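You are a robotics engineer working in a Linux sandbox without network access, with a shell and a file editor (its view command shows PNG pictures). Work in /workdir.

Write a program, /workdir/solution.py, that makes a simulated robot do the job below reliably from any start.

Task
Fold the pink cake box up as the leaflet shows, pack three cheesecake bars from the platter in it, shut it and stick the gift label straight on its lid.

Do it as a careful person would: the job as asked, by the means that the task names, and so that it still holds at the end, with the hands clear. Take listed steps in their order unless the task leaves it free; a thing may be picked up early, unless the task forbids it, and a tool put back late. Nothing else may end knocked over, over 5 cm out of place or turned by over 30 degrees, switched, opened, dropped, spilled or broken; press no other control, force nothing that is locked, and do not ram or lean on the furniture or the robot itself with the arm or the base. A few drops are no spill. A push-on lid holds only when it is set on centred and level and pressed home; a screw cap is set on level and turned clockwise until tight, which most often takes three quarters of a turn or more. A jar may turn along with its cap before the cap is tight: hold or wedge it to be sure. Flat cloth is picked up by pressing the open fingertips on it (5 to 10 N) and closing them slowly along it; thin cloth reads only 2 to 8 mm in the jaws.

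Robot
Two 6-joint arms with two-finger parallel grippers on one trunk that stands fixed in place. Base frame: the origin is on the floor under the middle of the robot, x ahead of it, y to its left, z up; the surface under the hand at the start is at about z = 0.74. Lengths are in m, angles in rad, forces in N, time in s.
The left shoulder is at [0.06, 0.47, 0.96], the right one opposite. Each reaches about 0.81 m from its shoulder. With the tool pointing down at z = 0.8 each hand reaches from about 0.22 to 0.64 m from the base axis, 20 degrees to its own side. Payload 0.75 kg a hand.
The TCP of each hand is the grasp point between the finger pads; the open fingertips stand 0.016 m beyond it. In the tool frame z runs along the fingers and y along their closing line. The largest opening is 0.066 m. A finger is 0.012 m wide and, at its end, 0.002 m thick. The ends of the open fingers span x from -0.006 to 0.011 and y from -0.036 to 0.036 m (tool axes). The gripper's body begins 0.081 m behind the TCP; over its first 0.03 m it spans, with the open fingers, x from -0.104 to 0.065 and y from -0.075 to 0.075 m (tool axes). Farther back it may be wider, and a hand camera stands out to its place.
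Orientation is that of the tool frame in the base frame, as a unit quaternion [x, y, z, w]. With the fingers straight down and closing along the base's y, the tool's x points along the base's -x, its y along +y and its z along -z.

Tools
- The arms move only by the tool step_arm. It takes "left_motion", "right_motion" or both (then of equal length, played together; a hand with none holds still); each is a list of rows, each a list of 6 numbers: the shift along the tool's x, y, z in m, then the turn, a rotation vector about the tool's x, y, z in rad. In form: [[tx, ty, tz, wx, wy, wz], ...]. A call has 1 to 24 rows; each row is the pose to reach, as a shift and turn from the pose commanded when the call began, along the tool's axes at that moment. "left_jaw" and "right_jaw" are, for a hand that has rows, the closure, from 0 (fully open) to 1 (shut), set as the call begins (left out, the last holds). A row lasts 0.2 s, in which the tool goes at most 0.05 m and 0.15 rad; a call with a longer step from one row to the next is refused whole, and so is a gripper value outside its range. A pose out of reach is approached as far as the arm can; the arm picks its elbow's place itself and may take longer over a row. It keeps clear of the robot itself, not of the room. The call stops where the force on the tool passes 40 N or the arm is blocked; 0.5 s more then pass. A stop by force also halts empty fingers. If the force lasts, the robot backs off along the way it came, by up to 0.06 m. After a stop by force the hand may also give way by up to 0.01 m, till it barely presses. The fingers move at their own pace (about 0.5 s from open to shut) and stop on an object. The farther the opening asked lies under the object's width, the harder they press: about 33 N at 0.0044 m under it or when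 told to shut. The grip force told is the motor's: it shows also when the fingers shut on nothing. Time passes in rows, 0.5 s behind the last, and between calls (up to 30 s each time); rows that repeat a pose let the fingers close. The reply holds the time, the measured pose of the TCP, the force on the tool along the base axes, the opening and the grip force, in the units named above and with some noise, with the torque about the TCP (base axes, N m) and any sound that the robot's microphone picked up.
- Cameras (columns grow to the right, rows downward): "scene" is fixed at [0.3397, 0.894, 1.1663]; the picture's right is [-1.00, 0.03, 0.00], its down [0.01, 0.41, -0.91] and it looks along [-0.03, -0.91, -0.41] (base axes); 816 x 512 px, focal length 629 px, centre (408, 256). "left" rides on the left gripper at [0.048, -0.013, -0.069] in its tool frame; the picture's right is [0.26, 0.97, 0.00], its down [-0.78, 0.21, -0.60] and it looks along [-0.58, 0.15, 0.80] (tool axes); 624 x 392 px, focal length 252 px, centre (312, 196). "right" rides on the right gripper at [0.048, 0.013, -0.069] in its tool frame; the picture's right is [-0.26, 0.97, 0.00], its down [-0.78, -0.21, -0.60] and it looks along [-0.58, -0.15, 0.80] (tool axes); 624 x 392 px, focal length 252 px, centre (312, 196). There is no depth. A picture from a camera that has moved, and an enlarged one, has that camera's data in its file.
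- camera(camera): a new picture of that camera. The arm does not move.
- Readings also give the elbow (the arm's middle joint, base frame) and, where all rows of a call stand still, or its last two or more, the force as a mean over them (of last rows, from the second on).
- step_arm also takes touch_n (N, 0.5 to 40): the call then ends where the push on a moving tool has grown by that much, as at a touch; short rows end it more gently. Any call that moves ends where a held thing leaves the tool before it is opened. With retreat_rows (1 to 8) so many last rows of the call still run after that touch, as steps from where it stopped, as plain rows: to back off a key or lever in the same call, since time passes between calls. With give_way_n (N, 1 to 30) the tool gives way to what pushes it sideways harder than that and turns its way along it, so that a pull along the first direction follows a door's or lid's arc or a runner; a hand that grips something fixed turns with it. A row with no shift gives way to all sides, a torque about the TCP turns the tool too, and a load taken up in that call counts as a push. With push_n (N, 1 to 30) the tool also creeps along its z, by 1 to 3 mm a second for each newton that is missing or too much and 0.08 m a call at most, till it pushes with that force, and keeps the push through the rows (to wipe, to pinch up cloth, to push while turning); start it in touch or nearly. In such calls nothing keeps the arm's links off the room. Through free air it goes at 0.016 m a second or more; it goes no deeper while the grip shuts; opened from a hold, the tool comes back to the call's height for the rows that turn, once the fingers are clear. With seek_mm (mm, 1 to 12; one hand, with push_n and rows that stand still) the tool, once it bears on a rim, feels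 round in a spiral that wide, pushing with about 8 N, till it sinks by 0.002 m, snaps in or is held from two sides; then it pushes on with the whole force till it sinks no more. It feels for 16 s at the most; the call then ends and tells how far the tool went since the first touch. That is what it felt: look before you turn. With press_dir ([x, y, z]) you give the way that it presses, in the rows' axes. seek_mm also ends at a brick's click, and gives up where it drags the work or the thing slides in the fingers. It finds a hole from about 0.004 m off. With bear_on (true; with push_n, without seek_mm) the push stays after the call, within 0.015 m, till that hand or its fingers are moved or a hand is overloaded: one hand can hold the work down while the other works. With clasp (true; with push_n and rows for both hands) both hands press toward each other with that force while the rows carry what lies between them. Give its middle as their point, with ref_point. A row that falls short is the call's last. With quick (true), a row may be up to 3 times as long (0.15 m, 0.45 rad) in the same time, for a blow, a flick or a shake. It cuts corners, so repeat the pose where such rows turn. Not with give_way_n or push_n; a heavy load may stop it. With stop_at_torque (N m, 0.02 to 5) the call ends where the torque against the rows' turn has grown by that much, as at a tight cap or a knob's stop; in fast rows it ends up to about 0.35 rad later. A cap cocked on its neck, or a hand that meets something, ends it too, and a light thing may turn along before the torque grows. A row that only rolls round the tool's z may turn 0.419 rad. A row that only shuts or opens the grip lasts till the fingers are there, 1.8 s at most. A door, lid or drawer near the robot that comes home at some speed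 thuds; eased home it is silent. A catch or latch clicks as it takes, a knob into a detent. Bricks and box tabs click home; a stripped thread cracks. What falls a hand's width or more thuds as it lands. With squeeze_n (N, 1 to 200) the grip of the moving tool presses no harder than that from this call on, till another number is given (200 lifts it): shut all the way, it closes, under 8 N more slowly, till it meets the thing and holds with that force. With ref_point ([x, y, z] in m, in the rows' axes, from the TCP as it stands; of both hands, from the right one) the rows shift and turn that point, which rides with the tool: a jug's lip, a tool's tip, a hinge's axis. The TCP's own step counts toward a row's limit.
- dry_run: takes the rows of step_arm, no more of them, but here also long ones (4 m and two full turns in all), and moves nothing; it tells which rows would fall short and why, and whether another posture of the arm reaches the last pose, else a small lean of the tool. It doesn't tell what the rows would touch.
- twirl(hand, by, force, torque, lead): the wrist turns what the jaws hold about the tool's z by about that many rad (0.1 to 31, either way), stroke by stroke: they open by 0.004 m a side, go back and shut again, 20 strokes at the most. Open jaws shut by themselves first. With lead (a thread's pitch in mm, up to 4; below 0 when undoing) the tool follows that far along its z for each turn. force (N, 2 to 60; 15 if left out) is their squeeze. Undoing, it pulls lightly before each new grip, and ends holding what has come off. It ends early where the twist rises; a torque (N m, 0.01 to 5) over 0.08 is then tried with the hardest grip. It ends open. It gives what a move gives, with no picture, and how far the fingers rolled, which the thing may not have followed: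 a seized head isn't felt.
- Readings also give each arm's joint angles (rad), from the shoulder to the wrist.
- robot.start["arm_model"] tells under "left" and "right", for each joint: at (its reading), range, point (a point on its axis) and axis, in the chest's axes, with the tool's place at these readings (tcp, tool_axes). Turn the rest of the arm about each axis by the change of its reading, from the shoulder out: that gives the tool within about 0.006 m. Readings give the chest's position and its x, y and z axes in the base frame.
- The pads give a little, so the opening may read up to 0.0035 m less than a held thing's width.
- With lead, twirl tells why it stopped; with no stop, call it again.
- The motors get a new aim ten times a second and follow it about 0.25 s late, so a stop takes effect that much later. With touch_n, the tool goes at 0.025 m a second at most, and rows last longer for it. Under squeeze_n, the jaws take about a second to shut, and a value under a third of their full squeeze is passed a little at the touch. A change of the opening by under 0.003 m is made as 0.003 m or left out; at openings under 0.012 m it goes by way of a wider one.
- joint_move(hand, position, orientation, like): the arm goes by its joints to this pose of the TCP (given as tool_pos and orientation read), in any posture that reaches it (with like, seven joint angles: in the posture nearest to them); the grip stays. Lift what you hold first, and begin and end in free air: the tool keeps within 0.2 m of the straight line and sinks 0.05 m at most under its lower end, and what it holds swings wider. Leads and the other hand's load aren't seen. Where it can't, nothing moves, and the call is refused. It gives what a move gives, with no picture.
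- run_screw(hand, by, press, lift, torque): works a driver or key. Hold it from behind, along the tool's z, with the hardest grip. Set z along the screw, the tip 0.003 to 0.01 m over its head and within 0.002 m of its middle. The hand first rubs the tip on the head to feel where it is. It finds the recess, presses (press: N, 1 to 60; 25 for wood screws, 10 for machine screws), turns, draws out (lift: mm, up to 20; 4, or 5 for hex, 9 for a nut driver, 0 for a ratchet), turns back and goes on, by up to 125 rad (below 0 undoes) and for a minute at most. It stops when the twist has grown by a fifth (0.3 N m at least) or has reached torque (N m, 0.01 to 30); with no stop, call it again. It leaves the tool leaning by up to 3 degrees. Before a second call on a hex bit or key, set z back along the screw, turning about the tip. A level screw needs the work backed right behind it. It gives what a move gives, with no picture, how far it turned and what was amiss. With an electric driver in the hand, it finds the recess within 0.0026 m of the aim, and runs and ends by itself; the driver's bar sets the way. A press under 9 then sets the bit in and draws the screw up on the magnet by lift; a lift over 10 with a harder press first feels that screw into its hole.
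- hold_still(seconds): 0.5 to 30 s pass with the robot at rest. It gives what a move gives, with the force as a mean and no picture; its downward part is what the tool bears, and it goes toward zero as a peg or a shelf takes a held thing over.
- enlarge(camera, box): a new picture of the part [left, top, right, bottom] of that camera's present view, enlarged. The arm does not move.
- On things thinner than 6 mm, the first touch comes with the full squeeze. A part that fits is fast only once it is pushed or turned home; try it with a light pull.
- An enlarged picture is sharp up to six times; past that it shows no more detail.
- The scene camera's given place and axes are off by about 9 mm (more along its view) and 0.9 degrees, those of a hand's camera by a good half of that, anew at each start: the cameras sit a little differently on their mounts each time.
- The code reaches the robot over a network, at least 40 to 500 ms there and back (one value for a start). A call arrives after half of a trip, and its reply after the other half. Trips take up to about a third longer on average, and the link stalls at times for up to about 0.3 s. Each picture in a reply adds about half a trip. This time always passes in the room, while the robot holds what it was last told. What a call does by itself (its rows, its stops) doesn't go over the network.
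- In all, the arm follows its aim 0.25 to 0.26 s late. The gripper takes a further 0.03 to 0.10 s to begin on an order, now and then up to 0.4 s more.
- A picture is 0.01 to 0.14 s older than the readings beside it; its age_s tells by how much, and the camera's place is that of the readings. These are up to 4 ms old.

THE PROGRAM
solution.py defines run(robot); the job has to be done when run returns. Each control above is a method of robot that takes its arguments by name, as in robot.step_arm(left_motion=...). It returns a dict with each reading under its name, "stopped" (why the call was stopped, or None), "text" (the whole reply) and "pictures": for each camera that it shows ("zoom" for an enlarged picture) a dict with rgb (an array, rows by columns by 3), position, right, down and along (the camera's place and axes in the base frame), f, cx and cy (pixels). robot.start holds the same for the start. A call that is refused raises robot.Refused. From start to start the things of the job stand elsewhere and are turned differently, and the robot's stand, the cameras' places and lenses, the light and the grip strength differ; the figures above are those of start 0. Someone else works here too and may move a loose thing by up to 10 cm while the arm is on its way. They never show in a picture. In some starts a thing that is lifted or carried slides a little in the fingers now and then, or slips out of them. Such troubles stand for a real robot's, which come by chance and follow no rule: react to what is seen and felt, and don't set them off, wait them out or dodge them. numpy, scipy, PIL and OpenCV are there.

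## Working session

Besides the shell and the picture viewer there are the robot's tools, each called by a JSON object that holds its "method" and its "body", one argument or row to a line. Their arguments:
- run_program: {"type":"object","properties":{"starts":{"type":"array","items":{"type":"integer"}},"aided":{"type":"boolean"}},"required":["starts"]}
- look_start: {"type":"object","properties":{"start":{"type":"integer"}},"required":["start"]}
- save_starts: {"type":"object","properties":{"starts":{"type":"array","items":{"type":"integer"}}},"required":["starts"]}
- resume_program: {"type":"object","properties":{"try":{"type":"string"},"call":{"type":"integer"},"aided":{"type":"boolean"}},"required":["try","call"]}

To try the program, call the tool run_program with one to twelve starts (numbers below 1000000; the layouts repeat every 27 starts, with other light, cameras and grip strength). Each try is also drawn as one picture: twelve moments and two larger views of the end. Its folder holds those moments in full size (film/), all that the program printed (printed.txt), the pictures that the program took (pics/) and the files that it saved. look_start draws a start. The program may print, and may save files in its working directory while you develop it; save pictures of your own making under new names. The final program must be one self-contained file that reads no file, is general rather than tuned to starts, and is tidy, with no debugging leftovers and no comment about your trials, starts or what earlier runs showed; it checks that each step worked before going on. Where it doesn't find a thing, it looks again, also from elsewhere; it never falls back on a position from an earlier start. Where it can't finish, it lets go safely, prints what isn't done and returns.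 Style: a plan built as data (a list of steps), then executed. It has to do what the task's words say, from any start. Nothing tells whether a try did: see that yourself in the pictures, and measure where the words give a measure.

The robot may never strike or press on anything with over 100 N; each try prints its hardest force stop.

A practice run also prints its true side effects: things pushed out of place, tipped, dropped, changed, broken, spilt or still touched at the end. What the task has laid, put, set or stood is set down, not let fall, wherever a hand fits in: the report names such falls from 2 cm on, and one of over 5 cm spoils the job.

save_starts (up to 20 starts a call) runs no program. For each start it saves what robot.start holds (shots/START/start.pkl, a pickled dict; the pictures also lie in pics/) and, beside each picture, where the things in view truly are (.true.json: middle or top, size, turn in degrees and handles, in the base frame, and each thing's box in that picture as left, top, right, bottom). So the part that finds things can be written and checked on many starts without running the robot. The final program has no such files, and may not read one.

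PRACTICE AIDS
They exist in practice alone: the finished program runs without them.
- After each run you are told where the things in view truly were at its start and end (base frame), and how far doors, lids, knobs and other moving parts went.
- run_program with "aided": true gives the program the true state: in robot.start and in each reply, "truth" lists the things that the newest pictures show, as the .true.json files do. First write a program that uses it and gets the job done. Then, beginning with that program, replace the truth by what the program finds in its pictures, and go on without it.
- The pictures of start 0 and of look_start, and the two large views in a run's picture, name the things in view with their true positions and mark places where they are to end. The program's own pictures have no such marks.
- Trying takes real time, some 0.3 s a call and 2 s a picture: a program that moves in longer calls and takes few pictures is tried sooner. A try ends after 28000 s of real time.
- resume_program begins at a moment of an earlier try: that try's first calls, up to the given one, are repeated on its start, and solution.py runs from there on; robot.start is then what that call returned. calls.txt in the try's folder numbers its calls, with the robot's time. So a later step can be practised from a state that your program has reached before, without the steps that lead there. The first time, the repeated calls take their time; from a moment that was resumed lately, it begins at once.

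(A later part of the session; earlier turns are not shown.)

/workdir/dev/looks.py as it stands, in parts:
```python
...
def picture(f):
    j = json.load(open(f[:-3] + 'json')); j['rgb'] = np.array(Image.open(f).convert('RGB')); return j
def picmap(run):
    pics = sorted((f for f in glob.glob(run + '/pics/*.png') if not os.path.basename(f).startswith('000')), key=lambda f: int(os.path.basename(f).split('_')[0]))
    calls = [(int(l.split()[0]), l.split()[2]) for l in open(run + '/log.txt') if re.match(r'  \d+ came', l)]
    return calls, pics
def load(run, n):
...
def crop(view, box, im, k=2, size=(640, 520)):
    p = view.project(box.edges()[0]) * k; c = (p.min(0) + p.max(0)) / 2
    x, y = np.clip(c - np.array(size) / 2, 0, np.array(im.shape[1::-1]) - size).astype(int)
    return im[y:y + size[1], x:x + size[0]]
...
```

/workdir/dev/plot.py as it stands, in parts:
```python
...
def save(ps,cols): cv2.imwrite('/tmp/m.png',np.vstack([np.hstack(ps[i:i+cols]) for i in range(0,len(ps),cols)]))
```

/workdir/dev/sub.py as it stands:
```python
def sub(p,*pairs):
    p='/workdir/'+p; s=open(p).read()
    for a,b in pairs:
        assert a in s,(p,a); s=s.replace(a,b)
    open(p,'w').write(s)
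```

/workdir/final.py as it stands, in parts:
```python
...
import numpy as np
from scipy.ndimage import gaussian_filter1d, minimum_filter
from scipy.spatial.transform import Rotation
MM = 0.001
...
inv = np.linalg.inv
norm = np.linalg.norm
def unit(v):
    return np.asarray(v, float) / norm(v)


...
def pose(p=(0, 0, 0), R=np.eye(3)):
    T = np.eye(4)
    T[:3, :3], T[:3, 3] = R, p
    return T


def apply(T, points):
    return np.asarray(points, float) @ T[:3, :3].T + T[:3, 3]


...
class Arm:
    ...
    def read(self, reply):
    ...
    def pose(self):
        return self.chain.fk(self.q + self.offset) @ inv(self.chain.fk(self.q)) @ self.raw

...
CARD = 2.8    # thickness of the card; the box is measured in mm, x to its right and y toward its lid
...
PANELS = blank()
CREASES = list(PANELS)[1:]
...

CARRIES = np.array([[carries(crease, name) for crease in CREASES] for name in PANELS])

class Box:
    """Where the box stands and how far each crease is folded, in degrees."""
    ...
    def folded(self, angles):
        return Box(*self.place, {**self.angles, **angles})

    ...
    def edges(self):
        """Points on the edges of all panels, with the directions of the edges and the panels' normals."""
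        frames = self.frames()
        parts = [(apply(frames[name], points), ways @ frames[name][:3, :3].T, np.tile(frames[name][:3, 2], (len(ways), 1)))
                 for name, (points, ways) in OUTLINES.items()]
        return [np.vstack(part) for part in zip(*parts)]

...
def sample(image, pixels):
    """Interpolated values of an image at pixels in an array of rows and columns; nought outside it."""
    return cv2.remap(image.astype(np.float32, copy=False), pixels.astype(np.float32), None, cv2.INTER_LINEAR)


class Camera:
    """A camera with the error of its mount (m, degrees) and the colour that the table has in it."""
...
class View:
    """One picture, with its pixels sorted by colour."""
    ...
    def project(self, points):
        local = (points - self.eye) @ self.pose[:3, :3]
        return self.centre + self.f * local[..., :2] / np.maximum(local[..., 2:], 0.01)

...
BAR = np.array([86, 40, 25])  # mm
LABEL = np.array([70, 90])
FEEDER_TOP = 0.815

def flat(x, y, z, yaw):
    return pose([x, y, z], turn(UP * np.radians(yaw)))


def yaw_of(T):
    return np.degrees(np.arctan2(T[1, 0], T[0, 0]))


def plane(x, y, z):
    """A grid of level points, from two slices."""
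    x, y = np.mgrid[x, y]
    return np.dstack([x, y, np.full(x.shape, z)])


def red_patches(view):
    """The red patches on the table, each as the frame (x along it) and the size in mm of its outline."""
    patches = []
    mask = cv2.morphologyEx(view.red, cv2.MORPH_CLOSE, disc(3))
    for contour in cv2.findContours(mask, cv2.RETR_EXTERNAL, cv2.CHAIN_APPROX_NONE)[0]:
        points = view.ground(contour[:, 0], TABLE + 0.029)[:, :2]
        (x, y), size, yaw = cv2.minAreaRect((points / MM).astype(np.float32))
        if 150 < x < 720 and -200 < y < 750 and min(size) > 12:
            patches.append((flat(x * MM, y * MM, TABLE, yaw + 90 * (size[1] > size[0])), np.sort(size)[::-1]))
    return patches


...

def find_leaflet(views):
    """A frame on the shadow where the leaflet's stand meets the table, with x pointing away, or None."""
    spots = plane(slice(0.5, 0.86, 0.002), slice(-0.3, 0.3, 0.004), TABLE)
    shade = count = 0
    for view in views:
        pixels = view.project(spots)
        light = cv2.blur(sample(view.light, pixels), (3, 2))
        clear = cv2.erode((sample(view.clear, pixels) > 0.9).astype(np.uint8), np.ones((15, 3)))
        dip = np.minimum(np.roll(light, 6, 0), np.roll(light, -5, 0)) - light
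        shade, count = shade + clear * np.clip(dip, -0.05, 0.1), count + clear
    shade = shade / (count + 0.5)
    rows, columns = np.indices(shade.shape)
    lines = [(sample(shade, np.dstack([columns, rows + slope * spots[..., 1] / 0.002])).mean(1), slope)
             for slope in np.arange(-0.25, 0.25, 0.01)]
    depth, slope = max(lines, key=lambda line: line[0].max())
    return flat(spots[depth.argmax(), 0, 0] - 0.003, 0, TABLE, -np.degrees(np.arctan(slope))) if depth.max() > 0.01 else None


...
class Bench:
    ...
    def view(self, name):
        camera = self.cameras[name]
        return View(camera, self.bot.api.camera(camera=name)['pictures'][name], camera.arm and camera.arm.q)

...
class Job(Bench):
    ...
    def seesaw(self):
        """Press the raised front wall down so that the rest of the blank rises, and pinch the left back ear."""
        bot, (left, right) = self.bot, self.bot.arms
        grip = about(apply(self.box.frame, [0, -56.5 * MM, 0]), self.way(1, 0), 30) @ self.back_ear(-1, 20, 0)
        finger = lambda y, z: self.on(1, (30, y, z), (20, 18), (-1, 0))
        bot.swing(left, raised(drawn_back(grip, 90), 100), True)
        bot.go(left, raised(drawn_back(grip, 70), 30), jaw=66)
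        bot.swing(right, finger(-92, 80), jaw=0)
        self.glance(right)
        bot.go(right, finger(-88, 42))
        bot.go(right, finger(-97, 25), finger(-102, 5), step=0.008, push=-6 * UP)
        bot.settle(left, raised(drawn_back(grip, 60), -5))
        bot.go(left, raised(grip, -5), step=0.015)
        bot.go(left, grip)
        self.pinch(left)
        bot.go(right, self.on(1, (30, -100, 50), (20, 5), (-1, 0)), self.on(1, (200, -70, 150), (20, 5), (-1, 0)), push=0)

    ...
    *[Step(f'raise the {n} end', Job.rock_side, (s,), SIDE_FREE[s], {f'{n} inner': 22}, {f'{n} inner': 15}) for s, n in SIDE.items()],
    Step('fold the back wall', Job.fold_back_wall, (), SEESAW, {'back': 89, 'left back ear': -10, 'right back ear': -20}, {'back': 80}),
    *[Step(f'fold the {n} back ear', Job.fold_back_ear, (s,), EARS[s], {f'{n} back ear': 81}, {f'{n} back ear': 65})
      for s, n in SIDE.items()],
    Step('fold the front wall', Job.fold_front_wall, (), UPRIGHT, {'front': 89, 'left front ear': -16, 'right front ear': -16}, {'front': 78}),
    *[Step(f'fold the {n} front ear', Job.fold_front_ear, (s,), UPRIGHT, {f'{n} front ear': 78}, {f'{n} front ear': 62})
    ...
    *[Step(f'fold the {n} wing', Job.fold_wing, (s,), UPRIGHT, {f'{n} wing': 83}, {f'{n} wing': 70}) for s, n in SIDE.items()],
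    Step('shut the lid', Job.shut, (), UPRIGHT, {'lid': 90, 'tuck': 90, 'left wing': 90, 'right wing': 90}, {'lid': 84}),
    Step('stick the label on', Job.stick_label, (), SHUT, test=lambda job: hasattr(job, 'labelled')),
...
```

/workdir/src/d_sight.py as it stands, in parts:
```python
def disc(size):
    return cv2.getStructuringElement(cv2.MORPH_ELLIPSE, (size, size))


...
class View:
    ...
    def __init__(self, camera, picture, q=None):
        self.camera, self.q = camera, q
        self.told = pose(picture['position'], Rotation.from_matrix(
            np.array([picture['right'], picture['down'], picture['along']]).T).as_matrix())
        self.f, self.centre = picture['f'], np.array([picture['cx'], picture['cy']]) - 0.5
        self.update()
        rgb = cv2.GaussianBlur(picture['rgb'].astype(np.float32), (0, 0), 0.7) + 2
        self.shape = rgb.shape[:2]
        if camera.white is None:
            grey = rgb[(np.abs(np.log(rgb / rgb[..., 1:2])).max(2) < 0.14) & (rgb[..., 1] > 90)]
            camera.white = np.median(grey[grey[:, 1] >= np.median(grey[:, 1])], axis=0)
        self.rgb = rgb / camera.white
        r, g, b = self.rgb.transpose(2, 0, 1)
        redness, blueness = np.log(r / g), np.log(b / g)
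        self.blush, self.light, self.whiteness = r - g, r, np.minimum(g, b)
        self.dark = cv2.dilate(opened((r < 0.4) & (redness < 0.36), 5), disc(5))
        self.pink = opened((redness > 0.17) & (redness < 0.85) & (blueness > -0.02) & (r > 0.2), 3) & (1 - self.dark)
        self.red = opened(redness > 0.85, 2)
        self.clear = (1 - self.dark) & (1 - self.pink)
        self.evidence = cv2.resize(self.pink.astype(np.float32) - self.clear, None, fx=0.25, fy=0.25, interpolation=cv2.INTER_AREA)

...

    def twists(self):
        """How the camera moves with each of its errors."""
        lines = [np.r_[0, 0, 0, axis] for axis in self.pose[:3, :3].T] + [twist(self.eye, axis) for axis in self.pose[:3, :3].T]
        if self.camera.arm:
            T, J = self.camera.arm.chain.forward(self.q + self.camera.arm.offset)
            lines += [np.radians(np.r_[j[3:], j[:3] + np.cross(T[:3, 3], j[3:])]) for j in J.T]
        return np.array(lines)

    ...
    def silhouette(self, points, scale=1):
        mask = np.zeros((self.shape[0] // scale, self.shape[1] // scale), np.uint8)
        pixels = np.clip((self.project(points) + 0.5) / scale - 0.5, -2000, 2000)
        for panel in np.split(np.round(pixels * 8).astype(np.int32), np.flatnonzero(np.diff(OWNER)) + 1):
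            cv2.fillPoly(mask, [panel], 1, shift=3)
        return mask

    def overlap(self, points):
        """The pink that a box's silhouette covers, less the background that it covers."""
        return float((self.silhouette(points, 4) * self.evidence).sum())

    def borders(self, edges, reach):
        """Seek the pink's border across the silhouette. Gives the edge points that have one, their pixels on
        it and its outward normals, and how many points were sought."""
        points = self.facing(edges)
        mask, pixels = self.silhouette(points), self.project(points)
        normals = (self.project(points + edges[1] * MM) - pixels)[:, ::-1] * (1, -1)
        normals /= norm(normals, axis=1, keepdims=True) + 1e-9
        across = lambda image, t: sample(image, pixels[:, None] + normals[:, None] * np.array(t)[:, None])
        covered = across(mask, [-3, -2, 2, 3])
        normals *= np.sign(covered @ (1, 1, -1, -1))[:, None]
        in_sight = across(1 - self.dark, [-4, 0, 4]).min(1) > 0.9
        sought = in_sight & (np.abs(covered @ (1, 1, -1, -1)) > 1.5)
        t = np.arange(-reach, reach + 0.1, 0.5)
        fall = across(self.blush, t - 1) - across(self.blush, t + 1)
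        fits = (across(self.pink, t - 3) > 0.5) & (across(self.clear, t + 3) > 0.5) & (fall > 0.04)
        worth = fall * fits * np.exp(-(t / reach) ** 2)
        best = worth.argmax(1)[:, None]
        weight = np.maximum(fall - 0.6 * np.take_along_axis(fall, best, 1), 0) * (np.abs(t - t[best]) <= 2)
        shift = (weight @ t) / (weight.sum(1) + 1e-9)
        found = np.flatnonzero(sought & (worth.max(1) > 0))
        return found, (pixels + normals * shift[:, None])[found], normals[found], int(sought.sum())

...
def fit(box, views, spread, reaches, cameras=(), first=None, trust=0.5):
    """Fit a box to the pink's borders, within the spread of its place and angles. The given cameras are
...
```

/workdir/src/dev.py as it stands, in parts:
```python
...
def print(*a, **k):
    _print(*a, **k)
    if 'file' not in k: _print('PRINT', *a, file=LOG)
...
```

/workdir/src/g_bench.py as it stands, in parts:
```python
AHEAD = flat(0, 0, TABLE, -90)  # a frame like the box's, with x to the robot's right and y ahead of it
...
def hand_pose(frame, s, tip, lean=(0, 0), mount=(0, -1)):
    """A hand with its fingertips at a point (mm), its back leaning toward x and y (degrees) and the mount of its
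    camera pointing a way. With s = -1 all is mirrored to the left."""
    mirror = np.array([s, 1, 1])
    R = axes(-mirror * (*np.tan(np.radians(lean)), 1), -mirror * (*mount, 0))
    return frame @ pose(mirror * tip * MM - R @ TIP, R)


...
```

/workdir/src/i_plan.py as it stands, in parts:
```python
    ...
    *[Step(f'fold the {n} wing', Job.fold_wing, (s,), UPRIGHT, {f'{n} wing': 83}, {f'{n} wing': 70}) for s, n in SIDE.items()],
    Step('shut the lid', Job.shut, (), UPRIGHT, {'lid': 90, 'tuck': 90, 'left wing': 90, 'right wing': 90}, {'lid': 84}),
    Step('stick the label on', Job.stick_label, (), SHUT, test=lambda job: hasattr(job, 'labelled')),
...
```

View /tmp/m.png

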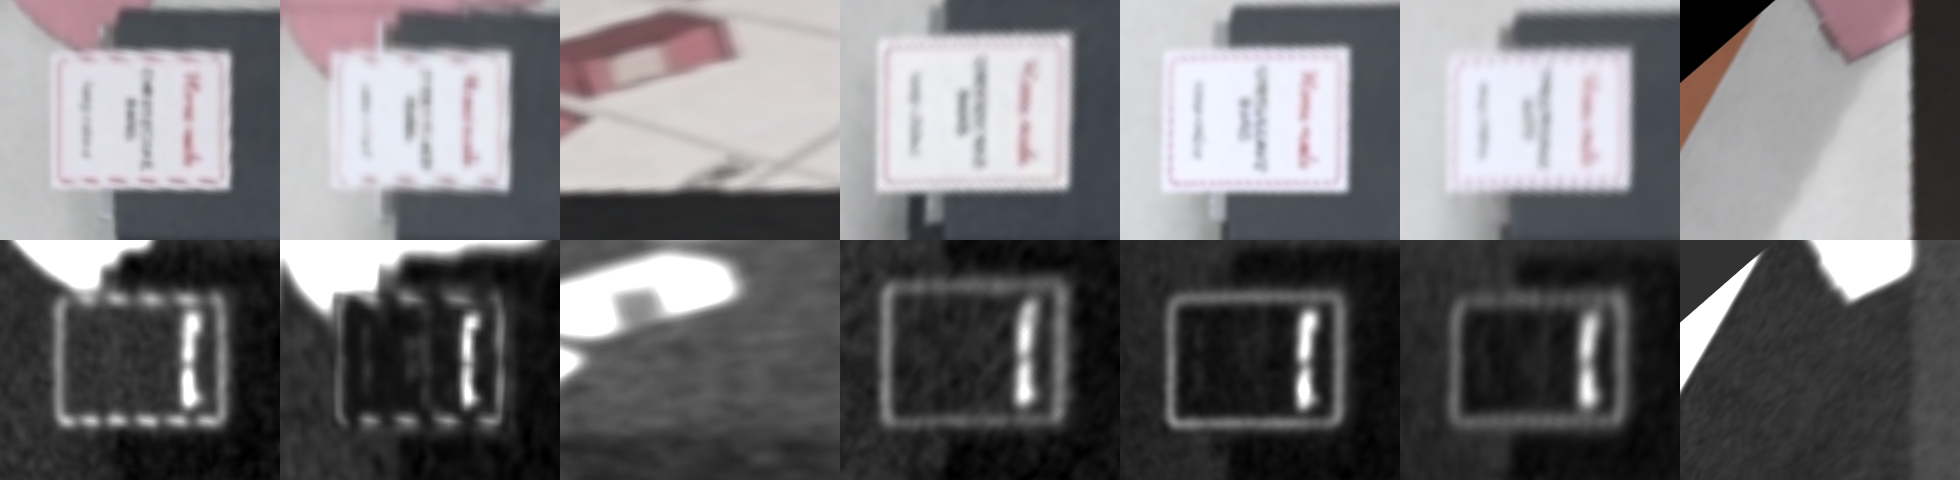

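```bash
cd /workdir; cat dev/sub.py; python3 - <<'E'
s=open('src/e_things.py').read()
i=s.index('def red_patches'); j=s.index('def find_leaflet')
s=s[:i]+'''def bar_print(x, y):
    """A red top with three dots of cream."""
    return (np.abs(x) < BAR[0] / 2) & (np.abs(y) < BAR[1] / 2) & (np.hypot(np.abs(np.abs(x) - 13.5) - 13.5, y) > 7.5)


def label_print(x, y):
    """A red border, and a red headline toward y."""
    border = np.abs(np.maximum(np.abs(x) - 31, np.abs(y) - 41)) < 1.5
    return 0.6 * border + ((np.abs(x) < 25) & (np.abs(y - 25) < 3.5))


# How red a thing is from point to point, half its size (mm), the blush that counts as red, the match that will do.
Pattern = namedtuple('Pattern', 'red half full least')
BAR_PATTERN = Pattern(bar_print, (48, 24), 0.25, 0.7)
LABEL_PATTERN = Pattern(label_print, (34, 44), 0.1, 0.58)


def square(half, step):
    return plane(*[slice(-step * round(h / step), step * (round(h / step) + 0.5), step) for h in half], 0)


def peaks(view, pattern, centre, reach, yaws, step):
    """The best matches of a pattern, with their frames, in the plane of a frame and within a reach (mm) of it."""
    x, y, _ = square(pattern.half, step).transpose(2, 0, 1)
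    template = cv2.GaussianBlur(pattern.red(x, y).astype(np.float32), (0, 0), 1.5 / step)
    template = unit(template - template.mean())
    spots, image, found = square(np.add(pattern.half, reach), step), np.clip(view.blush / pattern.full, -0.2, 1), []
    mean = lambda values: cv2.blur(values, template.shape[::-1])
    for yaw in yaws:
        frame = centre @ flat(0, 0, 0, yaw)
        seen = sample(image, view.project(apply(frame, spots * MM)))
        score = cv2.filter2D(seen, -1, template) / np.sqrt((mean(seen ** 2) - mean(seen) ** 2 + 0.005) * template.size)
        score *= np.abs(spots).max(2) <= reach
        best = (score == maximum_filter(score, round(30 / step))) & (score > 0.8 * pattern.least)
        found += [(value, frame @ pose(spot * MM)) for value, spot in zip(score[best], spots[best])]
    return sorted(found, key=lambda peak: -peak[0])


def find(view, pattern, centre, reach, yaws):
    """The frames of the things with this pattern, the best match first."""
    things, tried = [], []
    for _, guess in peaks(view, pattern, centre, reach, yaws, 2.5):
        if not near(guess, tried) and len(tried) < 6:
            tried.append(guess)
            things += [frame for score, frame in peaks(view, pattern, guess, 4, np.arange(-4, 4.1, 0.5), 0.5)[:1]
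                       if score > pattern.least]
    return things


def near(frame, others, distance=0.03):
    return any(norm(frame[:2, 3] - other[:2, 3]) < distance for other in others)


def find_bars(view):
    return find(view, BAR_PATTERN, flat(0.45, 0.35, BAR_TOP, 0), 380, range(0, 180, 6))


def find_label(view):
    return find(view, LABEL_PATTERN, flat(0.45, -0.35, FEEDER_TOP, -90), 300, range(-70, 71, 5))


'''+s[j:]
s=s.replace("FEEDER_TOP = 0.815","BAR_TOP, FEEDER_TOP = 0.771, 0.815")
open('src/e_things.py','w').write(s)
s=open('src/a_kin.py').read()
s=s.replace("import gaussian_filter1d, minimum_filter","import gaussian_filter1d, maximum_filter, minimum_filter")
open('src/a_kin.py','w').write(s)
E
cat src/[a-i]_*.py > final.py; cat > /tmp/t2.py <<'E'
import sys,time; sys.path.insert(0,'/workdir/dev')
from looks import *
_p=F.peaks
def pk(*a):
    r=_p(*a)
    if a[-1]<1: print('  %.2f'%(r[0][0] if r else 0),r and (r[0][1][:2,3].round(3),round(yaw_of(r[0][1]))),end='')
    return r
F.peaks=pk
for run in sorted(glob.glob('runs/076_start*')):
  for side,key,fn in(('right','seek_label',find_label),('left','seek_bars',find_bars)):
    calls,pics=picmap(run); fs=[p for c,p in zip(calls,pics) if key in c[1]][:3]
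    cam=Camera(side); View(cam,picture(sorted(glob.glob(run+f'/pics/0[01]*_{side}.png'))[1]))
    for f in fs:
        print(f[9:],end=''); t=time.time(); r=fn(View(cam,picture(f))); print(' ->',len(r),'%.1fs'%(time.time()-t))
E
python3 /tmp/t2.py | sed 's/array//g'
```

```text
def sub(p,*pairs):
    p='/workdir/'+p; s=open(p).read()
    for a,b in pairs:
        assert a in s,(p,a); s=s.replace(a,b)
    open(p,'w').write(s)
start0/pics/043_right.png  0.83 (([ 0.434, -0.287]), -102)  0.57 (([ 0.368, -0.282]), -101)  0.62 (([ 0.403, -0.337]), -16)  0.50 (([ 0.595, -0.219]), -100) -> 2 1.3s
start0/pics/046_right.png  0.80 (([ 0.441, -0.287]), -102) -> 1 0.8s
start0/pics/048_right.png  0.80 (([ 0.425, -0.287]), -104)  0.65 (([ 0.38 , -0.049]), -98)  0.56 (([ 0.378, -0.666]), -63)  0.57 (([ 0.46 , -0.158]), -108)  0.48 (([ 0.445, -0.185]), -118) -> 2 1.5s
start0/pics/035_left.png  0.92 (([0.378, 0.374]), 55)  0.90 (([0.314, 0.416]), 59)  0.87 (([0.443, 0.331]), 60) -> 3 1.5s
start0/pics/037_left.png  0.82 (([0.446, 0.346]), 59)  0.80 (([0.382, 0.389]), 56) -> 2 1.3s
start0/pics/040_left.png  0.87 (([0.377, 0.381]), 54)  0.82 (([0.446, 0.337]), 59) -> 2 1.4s
start2/pics/046_right.png  0.85 (([ 0.426, -0.35 ]), -71)  0.55 (([ 0.358, -0.363]), -72) -> 1 1.2s
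start2/pics/049_right.png  0.84 (([ 0.439, -0.335]), -72)  0.63 (([ 0.378, -0.369]), -70) -> 2 1.0s
start2/pics/039_left.png  0.90 (([0.263, 0.425]), 135) -> 1 1.1s
start2/pics/041_left.png  0.91 (([0.319, 0.472]), 130)  0.89 (([0.378, 0.524]), 134)  0.69 (([0.26 , 0.421]), 136) -> 2 1.5s
start2/pics/044_left.png  0.89 (([0.388, 0.524]), 133)  0.64 (([0.331, 0.473]), 128) -> 1 1.3s
start4/pics/035_left.png  0.91 (([0.313, 0.403]), 158)  0.71 (([0.345, 0.472]), 154) -> 2 1.5s
start4/pics/037_left.png  0.91 (([0.378, 0.542]), 158)  0.88 (([0.346, 0.472]), 154) -> 2 1.4s
start4/pics/040_left.png  0.73 (([0.309, 0.404]), 158)  0.65 (([0.34 , 0.474]), 154)  0.00 [] -> 1 1.4s
start9/pics/043_right.png  0.90 (([ 0.441, -0.293]), -81)  0.54 (([ 0.654, -0.575]), -16)  0.47 (([ 0.195, -0.335]), -86)  0.53 (([ 0.377, -0.314]), -78)  0.00 [] -> 1 1.5s
start9/pics/046_right.png  0.88 (([ 0.431, -0.304]), -82)  0.55 (([ 0.848, -0.287]), -134)  0.47 (([ 0.188, -0.466]), -92)  0.47 (([ 0.19 , -0.579]), -90)  0.54 (([ 0.366, -0.315]), -82) -> 1 2.2s
start9/pics/048_right.png  0.79 (([ 0.443, -0.292]), -81)  0.56 (([ 0.183, -0.153]), -99)  0.57 (([ 0.375, -0.309]), -82) -> 1 1.4s
start9/pics/035_left.png  0.77 (([0.362, 0.477]), 156) -> 1 1.2s
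start9/pics/037_left.png  0.92 (([0.432, 0.615]), 157)  0.90 (([0.365, 0.479]), 156)  0.90 (([0.398, 0.547]), 152)  0.00 []  0.00 [] -> 3 1.7s
start9/pics/040_left.png  0.91 (([0.363, 0.477]), 156)  0.89 (([0.397, 0.544]), 151)  0.81 (([0.432, 0.613]), 156) -> 3 1.4s
```

```bash
cd /workdir; python3 - <<'E'
import sys; sys.path.insert(0,'dev')
from sub import sub
sub('src/e_things.py',("0.25, 0.7)","0.25, 0.75)"),("0.1, 0.58)","0.1, 0.72)"))
sub('src/c_model.py',
("CARRIES = np.array(","""def chart():
    \"\"\"The number of the panel at each millimetre of the blank, or -1; the middle of the base is at (300, 300).\"\"\"
    numbers = np.full((600, 600), -1, np.int32)
    for number, panel in enumerate(PANELS.values()):
        cv2.fillPoly(numbers, [np.round(panel[3]).astype(np.int32) + 300], number)
    return numbers


CHART = chart()
CARRIES = np.array("""),
("    def twists(self):","""    def hidden(self, points, eye):
        \"\"\"Which of the points lie behind a panel, as seen from an eye.\"\"\"
        frames, behind = self.frames(), np.zeros(len(points), bool)
        for number, name in enumerate(PANELS):
            a, b = (apply(inv(frames[name]), p) / MM - (0, 0, CARD / 2) for p in (eye, points))
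            through = (a[2] * b[:, 2] < 0) & (np.abs(b[:, 2]) > CARD)
            x, y, _ = np.clip(a + (b[through] - a) * a[2] / (a[2] - b[through, 2:]) + 300, 0, 599).astype(int).T
            behind[through] |= CHART[y, x] == number
        return behind

    def twists(self):"""))
sub('src/d_sight.py',
("        self.evidence =","""        around = cv2.morphologyEx(np.clip(redness, 0, 0.6), cv2.MORPH_CLOSE, disc(9))
        amid_pink = cv2.morphologyEx(self.pink, cv2.MORPH_CLOSE, disc(7)) & (1 - self.dark)
        self.cuts = cv2.GaussianBlur(amid_pink * np.clip((around - redness) / (around + 0.05) - 0.1, 0, 0.4), (0, 0), 1)
        self.evidence ="""),
("    def borders(self","""    def support(self, box):
        \"\"\"How well a box covers the pink, and how well its edges lie on the pale cuts that show amid the pink.\"\"\"
        points = box.edges()[0]
        return self.overlap(points) + 20 * (sample(self.cuts, self.project(points)[None])[0] * ~box.hidden(points, self.eye)).sum()

    def borders(self"""))
E
cat src/[a-i]_*.py > final.py; cat > /tmp/t3.py <<'E'
import sys,time; sys.path.insert(0,'/workdir/dev')
from looks import *
run='runs/076_start2'; ims=[]
for n in (433,566,595,653,692,779):
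    d=load(run,n); box=Box(*d['box'].place,d['truth']); V=d['views']
    box=fit(box,V,[.03,.03,10],(5,3))[0]
    print('look',n)
    if n in(595,779): ims.append(np.hstack([crop(v,box,cv2.resize(np.dstack([np.clip(v.cuts*700,0,255)]*3).astype(np.uint8),None,fx=2,fy=2)) for v in V]))
    for c in ('front','left front ear','right front ear','left back ear','right back ear','left outer','left inner','right wing','tuck'):
        A=np.arange(-24,105,4); t=time.time()
        o=np.array([sum(v.overlap(box.folded({c:a}).edges()[0]) for v in V) for a in A]); s=np.array([sum(v.support(box.folded({c:a})) for v in V) for a in A])
        far=np.abs(A-d['truth'][c])>20
        print(f"   {c:16s} true {d['truth'][c]:4.0f} | overlap {A[o.argmax()]:4d} margin {o[~far].max()-o[far].max():5.0f} | support {A[s.argmax()]:4d} margin {s[~far].max()-s[far].max():5.0f}")
Image.fromarray(np.vstack(ims)).save('/tmp/m.png'); print(time.time()-t)
E
python3 /tmp/t3.py
```

```text
look 433
   front            true   32 | overlap   36 margin   168 | support   36 margin   172
   left front ear   true   -0 | overlap    0 margin    46 | support    0 margin    57
   right front ear  true    0 | overlap    0 margin    53 | support    0 margin    55
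   left back ear    true   -8 | overlap   -4 margin    32 | support   -4 margin   114
   right back ear   true  -14 | overlap  -12 margin    39 | support   -8 margin   156
   left outer       true    0 | overlap    0 margin   135 | support    0 margin   175
   left inner       true   18 | overlap   16 margin    62 | support   16 margin    62
   right wing       true    1 | overlap    4 margin    86 | support    4 margin    88
   tuck             true    0 | overlap   20 margin     0 | support   24 margin    -0
look 566
   front            true   89 | overlap   96 margin   271 | support   88 margin   531
   left front ear   true  -16 | overlap  -12 margin    10 | support  -12 margin     6
   right front ear  true  -16 | overlap  -12 margin    20 | support  -12 margin    51
   left back ear    true   80 | overlap   92 margin     0 | support   84 margin    30
   right back ear   true   82 | overlap   20 margin     0 | support   84 margin    34
   left outer       true   -0 | overlap    0 margin   152 | support    0 margin   136
   left inner       true   18 | overlap   16 margin    72 | support   16 margin    71
   right wing       true    1 | overlap    4 margin    77 | support    4 margin    78
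   tuck             true    0 | overlap   36 margin    -0 | support   76 margin    -1
look 595
   front            true   89 | overlap   96 margin   225 | support   88 margin   474
   left front ear   true   81 | overlap    0 margin     0 | support   88 margin     5
   right front ear  true  -16 | overlap  -12 margin    23 | support  -12 margin    62
   left back ear    true   80 | overlap  100 margin     0 | support   84 margin    37
   right back ear   true   82 | overlap   24 margin     0 | support   84 margin    42
   left outer       true    0 | overlap    0 margin   130 | support    0 margin   118
   left inner       true   18 | overlap   16 margin    71 | support   20 margin    74
   right wing       true    1 | overlap    4 margin    85 | support    4 margin    86
   tuck             true    0 | overlap   20 margin     0 | support   20 margin     0
look 653
   front            true   90 | overlap   92 margin   166 | support   92 margin   410
   left front ear   true   81 | overlap    0 margin     0 | support   88 margin     8
   right front ear  true   82 | overlap    8 margin     0 | support   80 margin    24
   left back ear    true   80 | overlap  104 margin    -0 | support   84 margin    38
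   right back ear   true   82 | overlap   24 margin     0 | support   84 margin    44
   left outer       true   -0 | overlap    0 margin   154 | support    0 margin   132
   left inner       true   18 | overlap   20 margin    88 | support   20 margin    91
   right wing       true    1 | overlap    4 margin    80 | support    4 margin    81
   tuck             true    0 | overlap    8 margin     0 | support    8 margin     0
look 692
   front            true   84 | overlap   88 margin    19 | support   84 margin   179
   left front ear   true   81 | overlap   48 margin     0 | support  104 margin    -6
   right front ear  true   82 | overlap   12 margin     0 | support   84 margin    34
   left back ear    true   80 | overlap   48 margin     0 | support  104 margin   -13
   right back ear   true   82 | overlap   32 margin     0 | support   84 margin    45
   left outer       true   46 | overlap   48 margin    34 | support   92 margin   -29
   left inner       true   40 | overlap   44 margin    12 | support   44 margin    74
   right wing       true    1 | overlap    4 margin    89 | support    4 margin    89
   tuck             true    0 | overlap    4 margin     4 | support    4 margin     8
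look 779
   front            true   83 | overlap   88 margin    18 | support   84 margin   182
   left front ear   true   81 | overlap   56 margin     0 | support   64 margin     6
   right front ear  true   82 | overlap   12 margin     0 | support   84 margin    36
   left back ear    true   81 | overlap   56 margin     0 | support   60 margin    -0
   right back ear   true   82 | overlap   32 margin     0 | support   84 margin    39
   left outer       true   51 | overlap   52 margin     4 | support   48 margin    30
   left inner       true   80 | overlap   88 margin     0 | support   80 margin    71
   right wing       true    1 | overlap    4 margin    82 | support    4 margin    83
   tuck             true    0 | overlap   28 margin    -0 | support   36 margin    -0
1.2742433547973633
```

View /tmp/m.png

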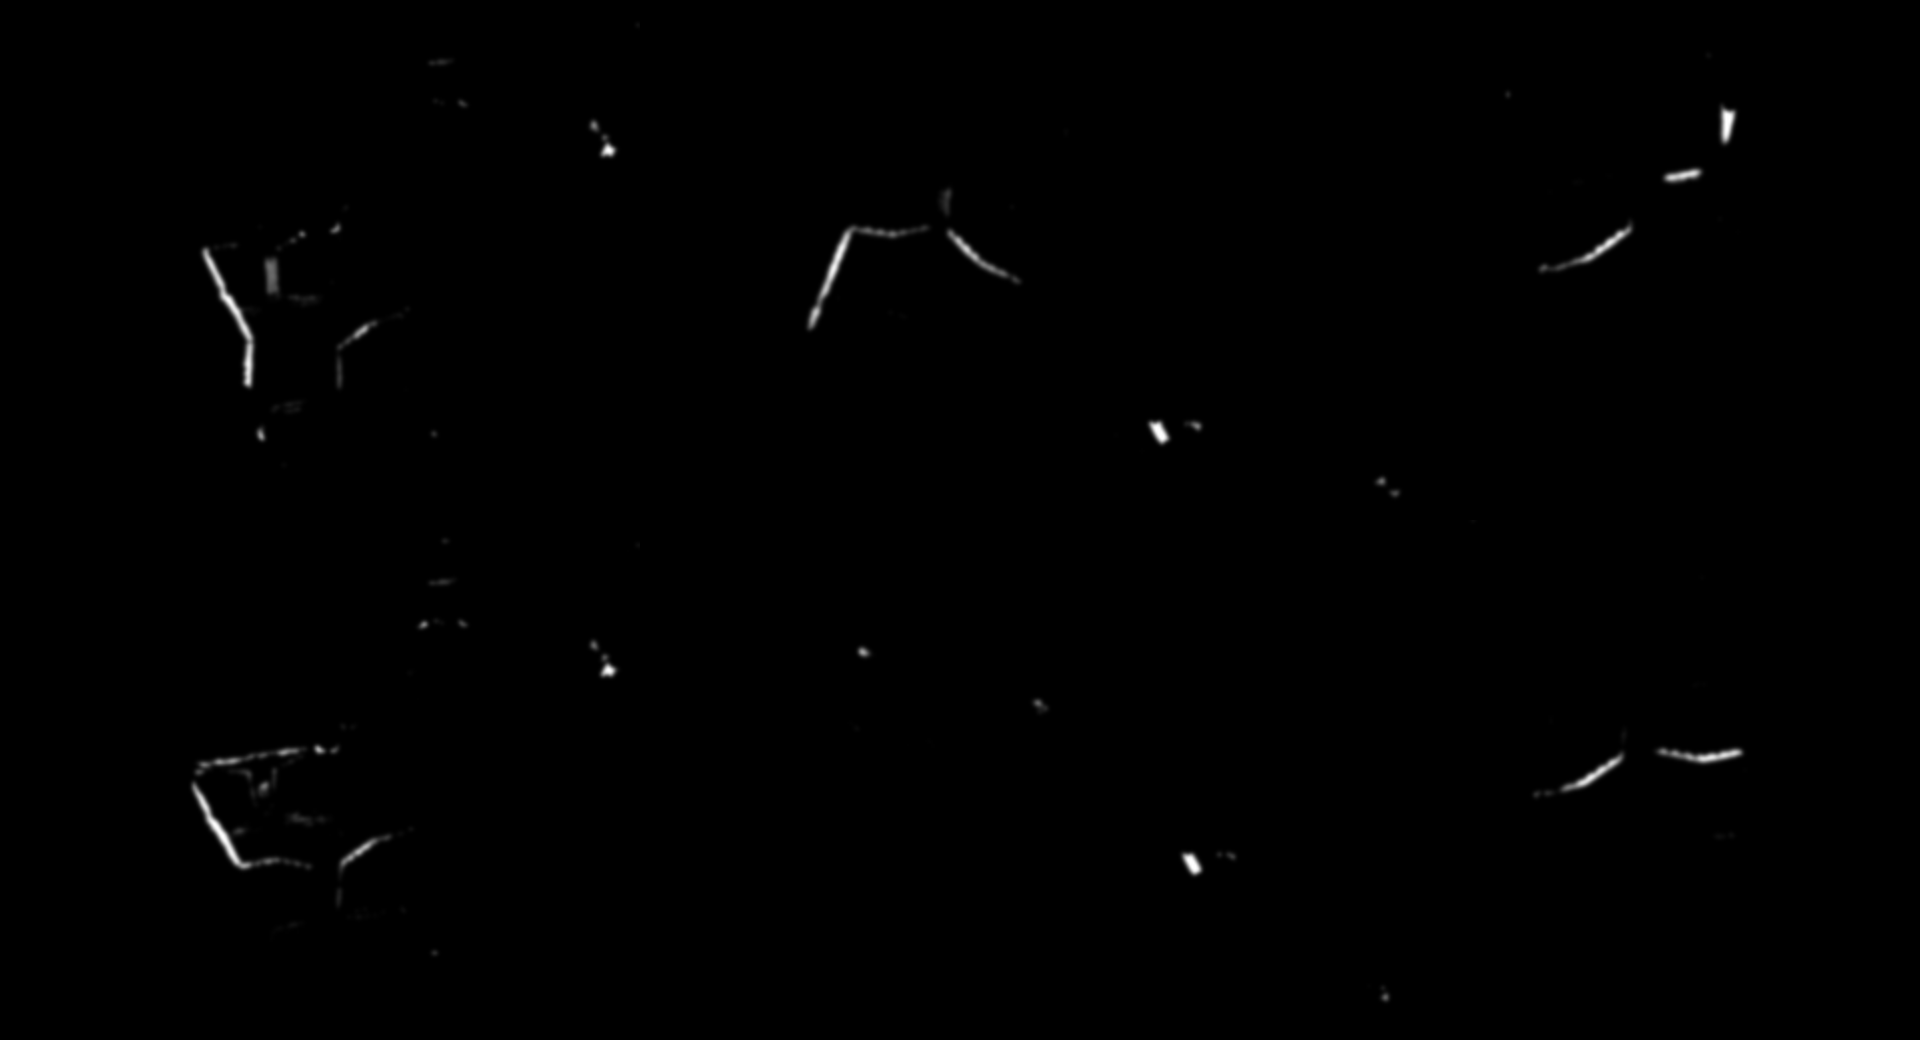

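```bash
cd /workdir; cat > /tmp/t4.py <<'E'
import sys,time; sys.path.insert(0,'/workdir/dev')
from looks import *
run='runs/076_start9'
up={c:90 for c in CREASES if c not in('lid','tuck','left wing','right wing')}
boxes=[Box(0.345,0,-90,{'front':46,'left inner':22}),Box(0.345,0,-90,{**up,'tuck':59,'left wing':54}),Box(0.41,0,-90,{c:90 for c in CREASES})]
rows=[]
for park in (((250,285,220),(28,0),(-1,0)),((250,300,260),(22,-5),(-1,0.2))):
  for name,s,f,cam in(('left',-1,'037_left',(0.048,-0.013,-0.069)),):
    p=picture(f'{run}/pics/{f}.png'); T=hand_pose(AHEAD,s,*park); R=T[:3,:3]
    p['position']=apply(T,cam); p['right'],p['down'],p['along']=[R@v for v in([0.26*-s,0.97,0],[-0.78,0.21*-s,-0.6],[-0.58,0.15*-s,0.8])]
    v=View(Camera(name),p); row=[]
    for b in boxes:
        im=np.dstack([200-150*v.dark]*3).astype(np.uint8); im[v.silhouette(b.edges()[0])>0,1]//=2
        for q in v.project(b.edges()[0]): cv2.circle(im,tuple(np.round(q).astype(int).tolist()),1,(0,255,0),-1)
        row.append(im)
    rows.append(np.hstack(row))
Image.fromarray(np.vstack(rows)).save('/tmp/m.png')
E
python3 /tmp/t4.py
```

```text
(no output)
```

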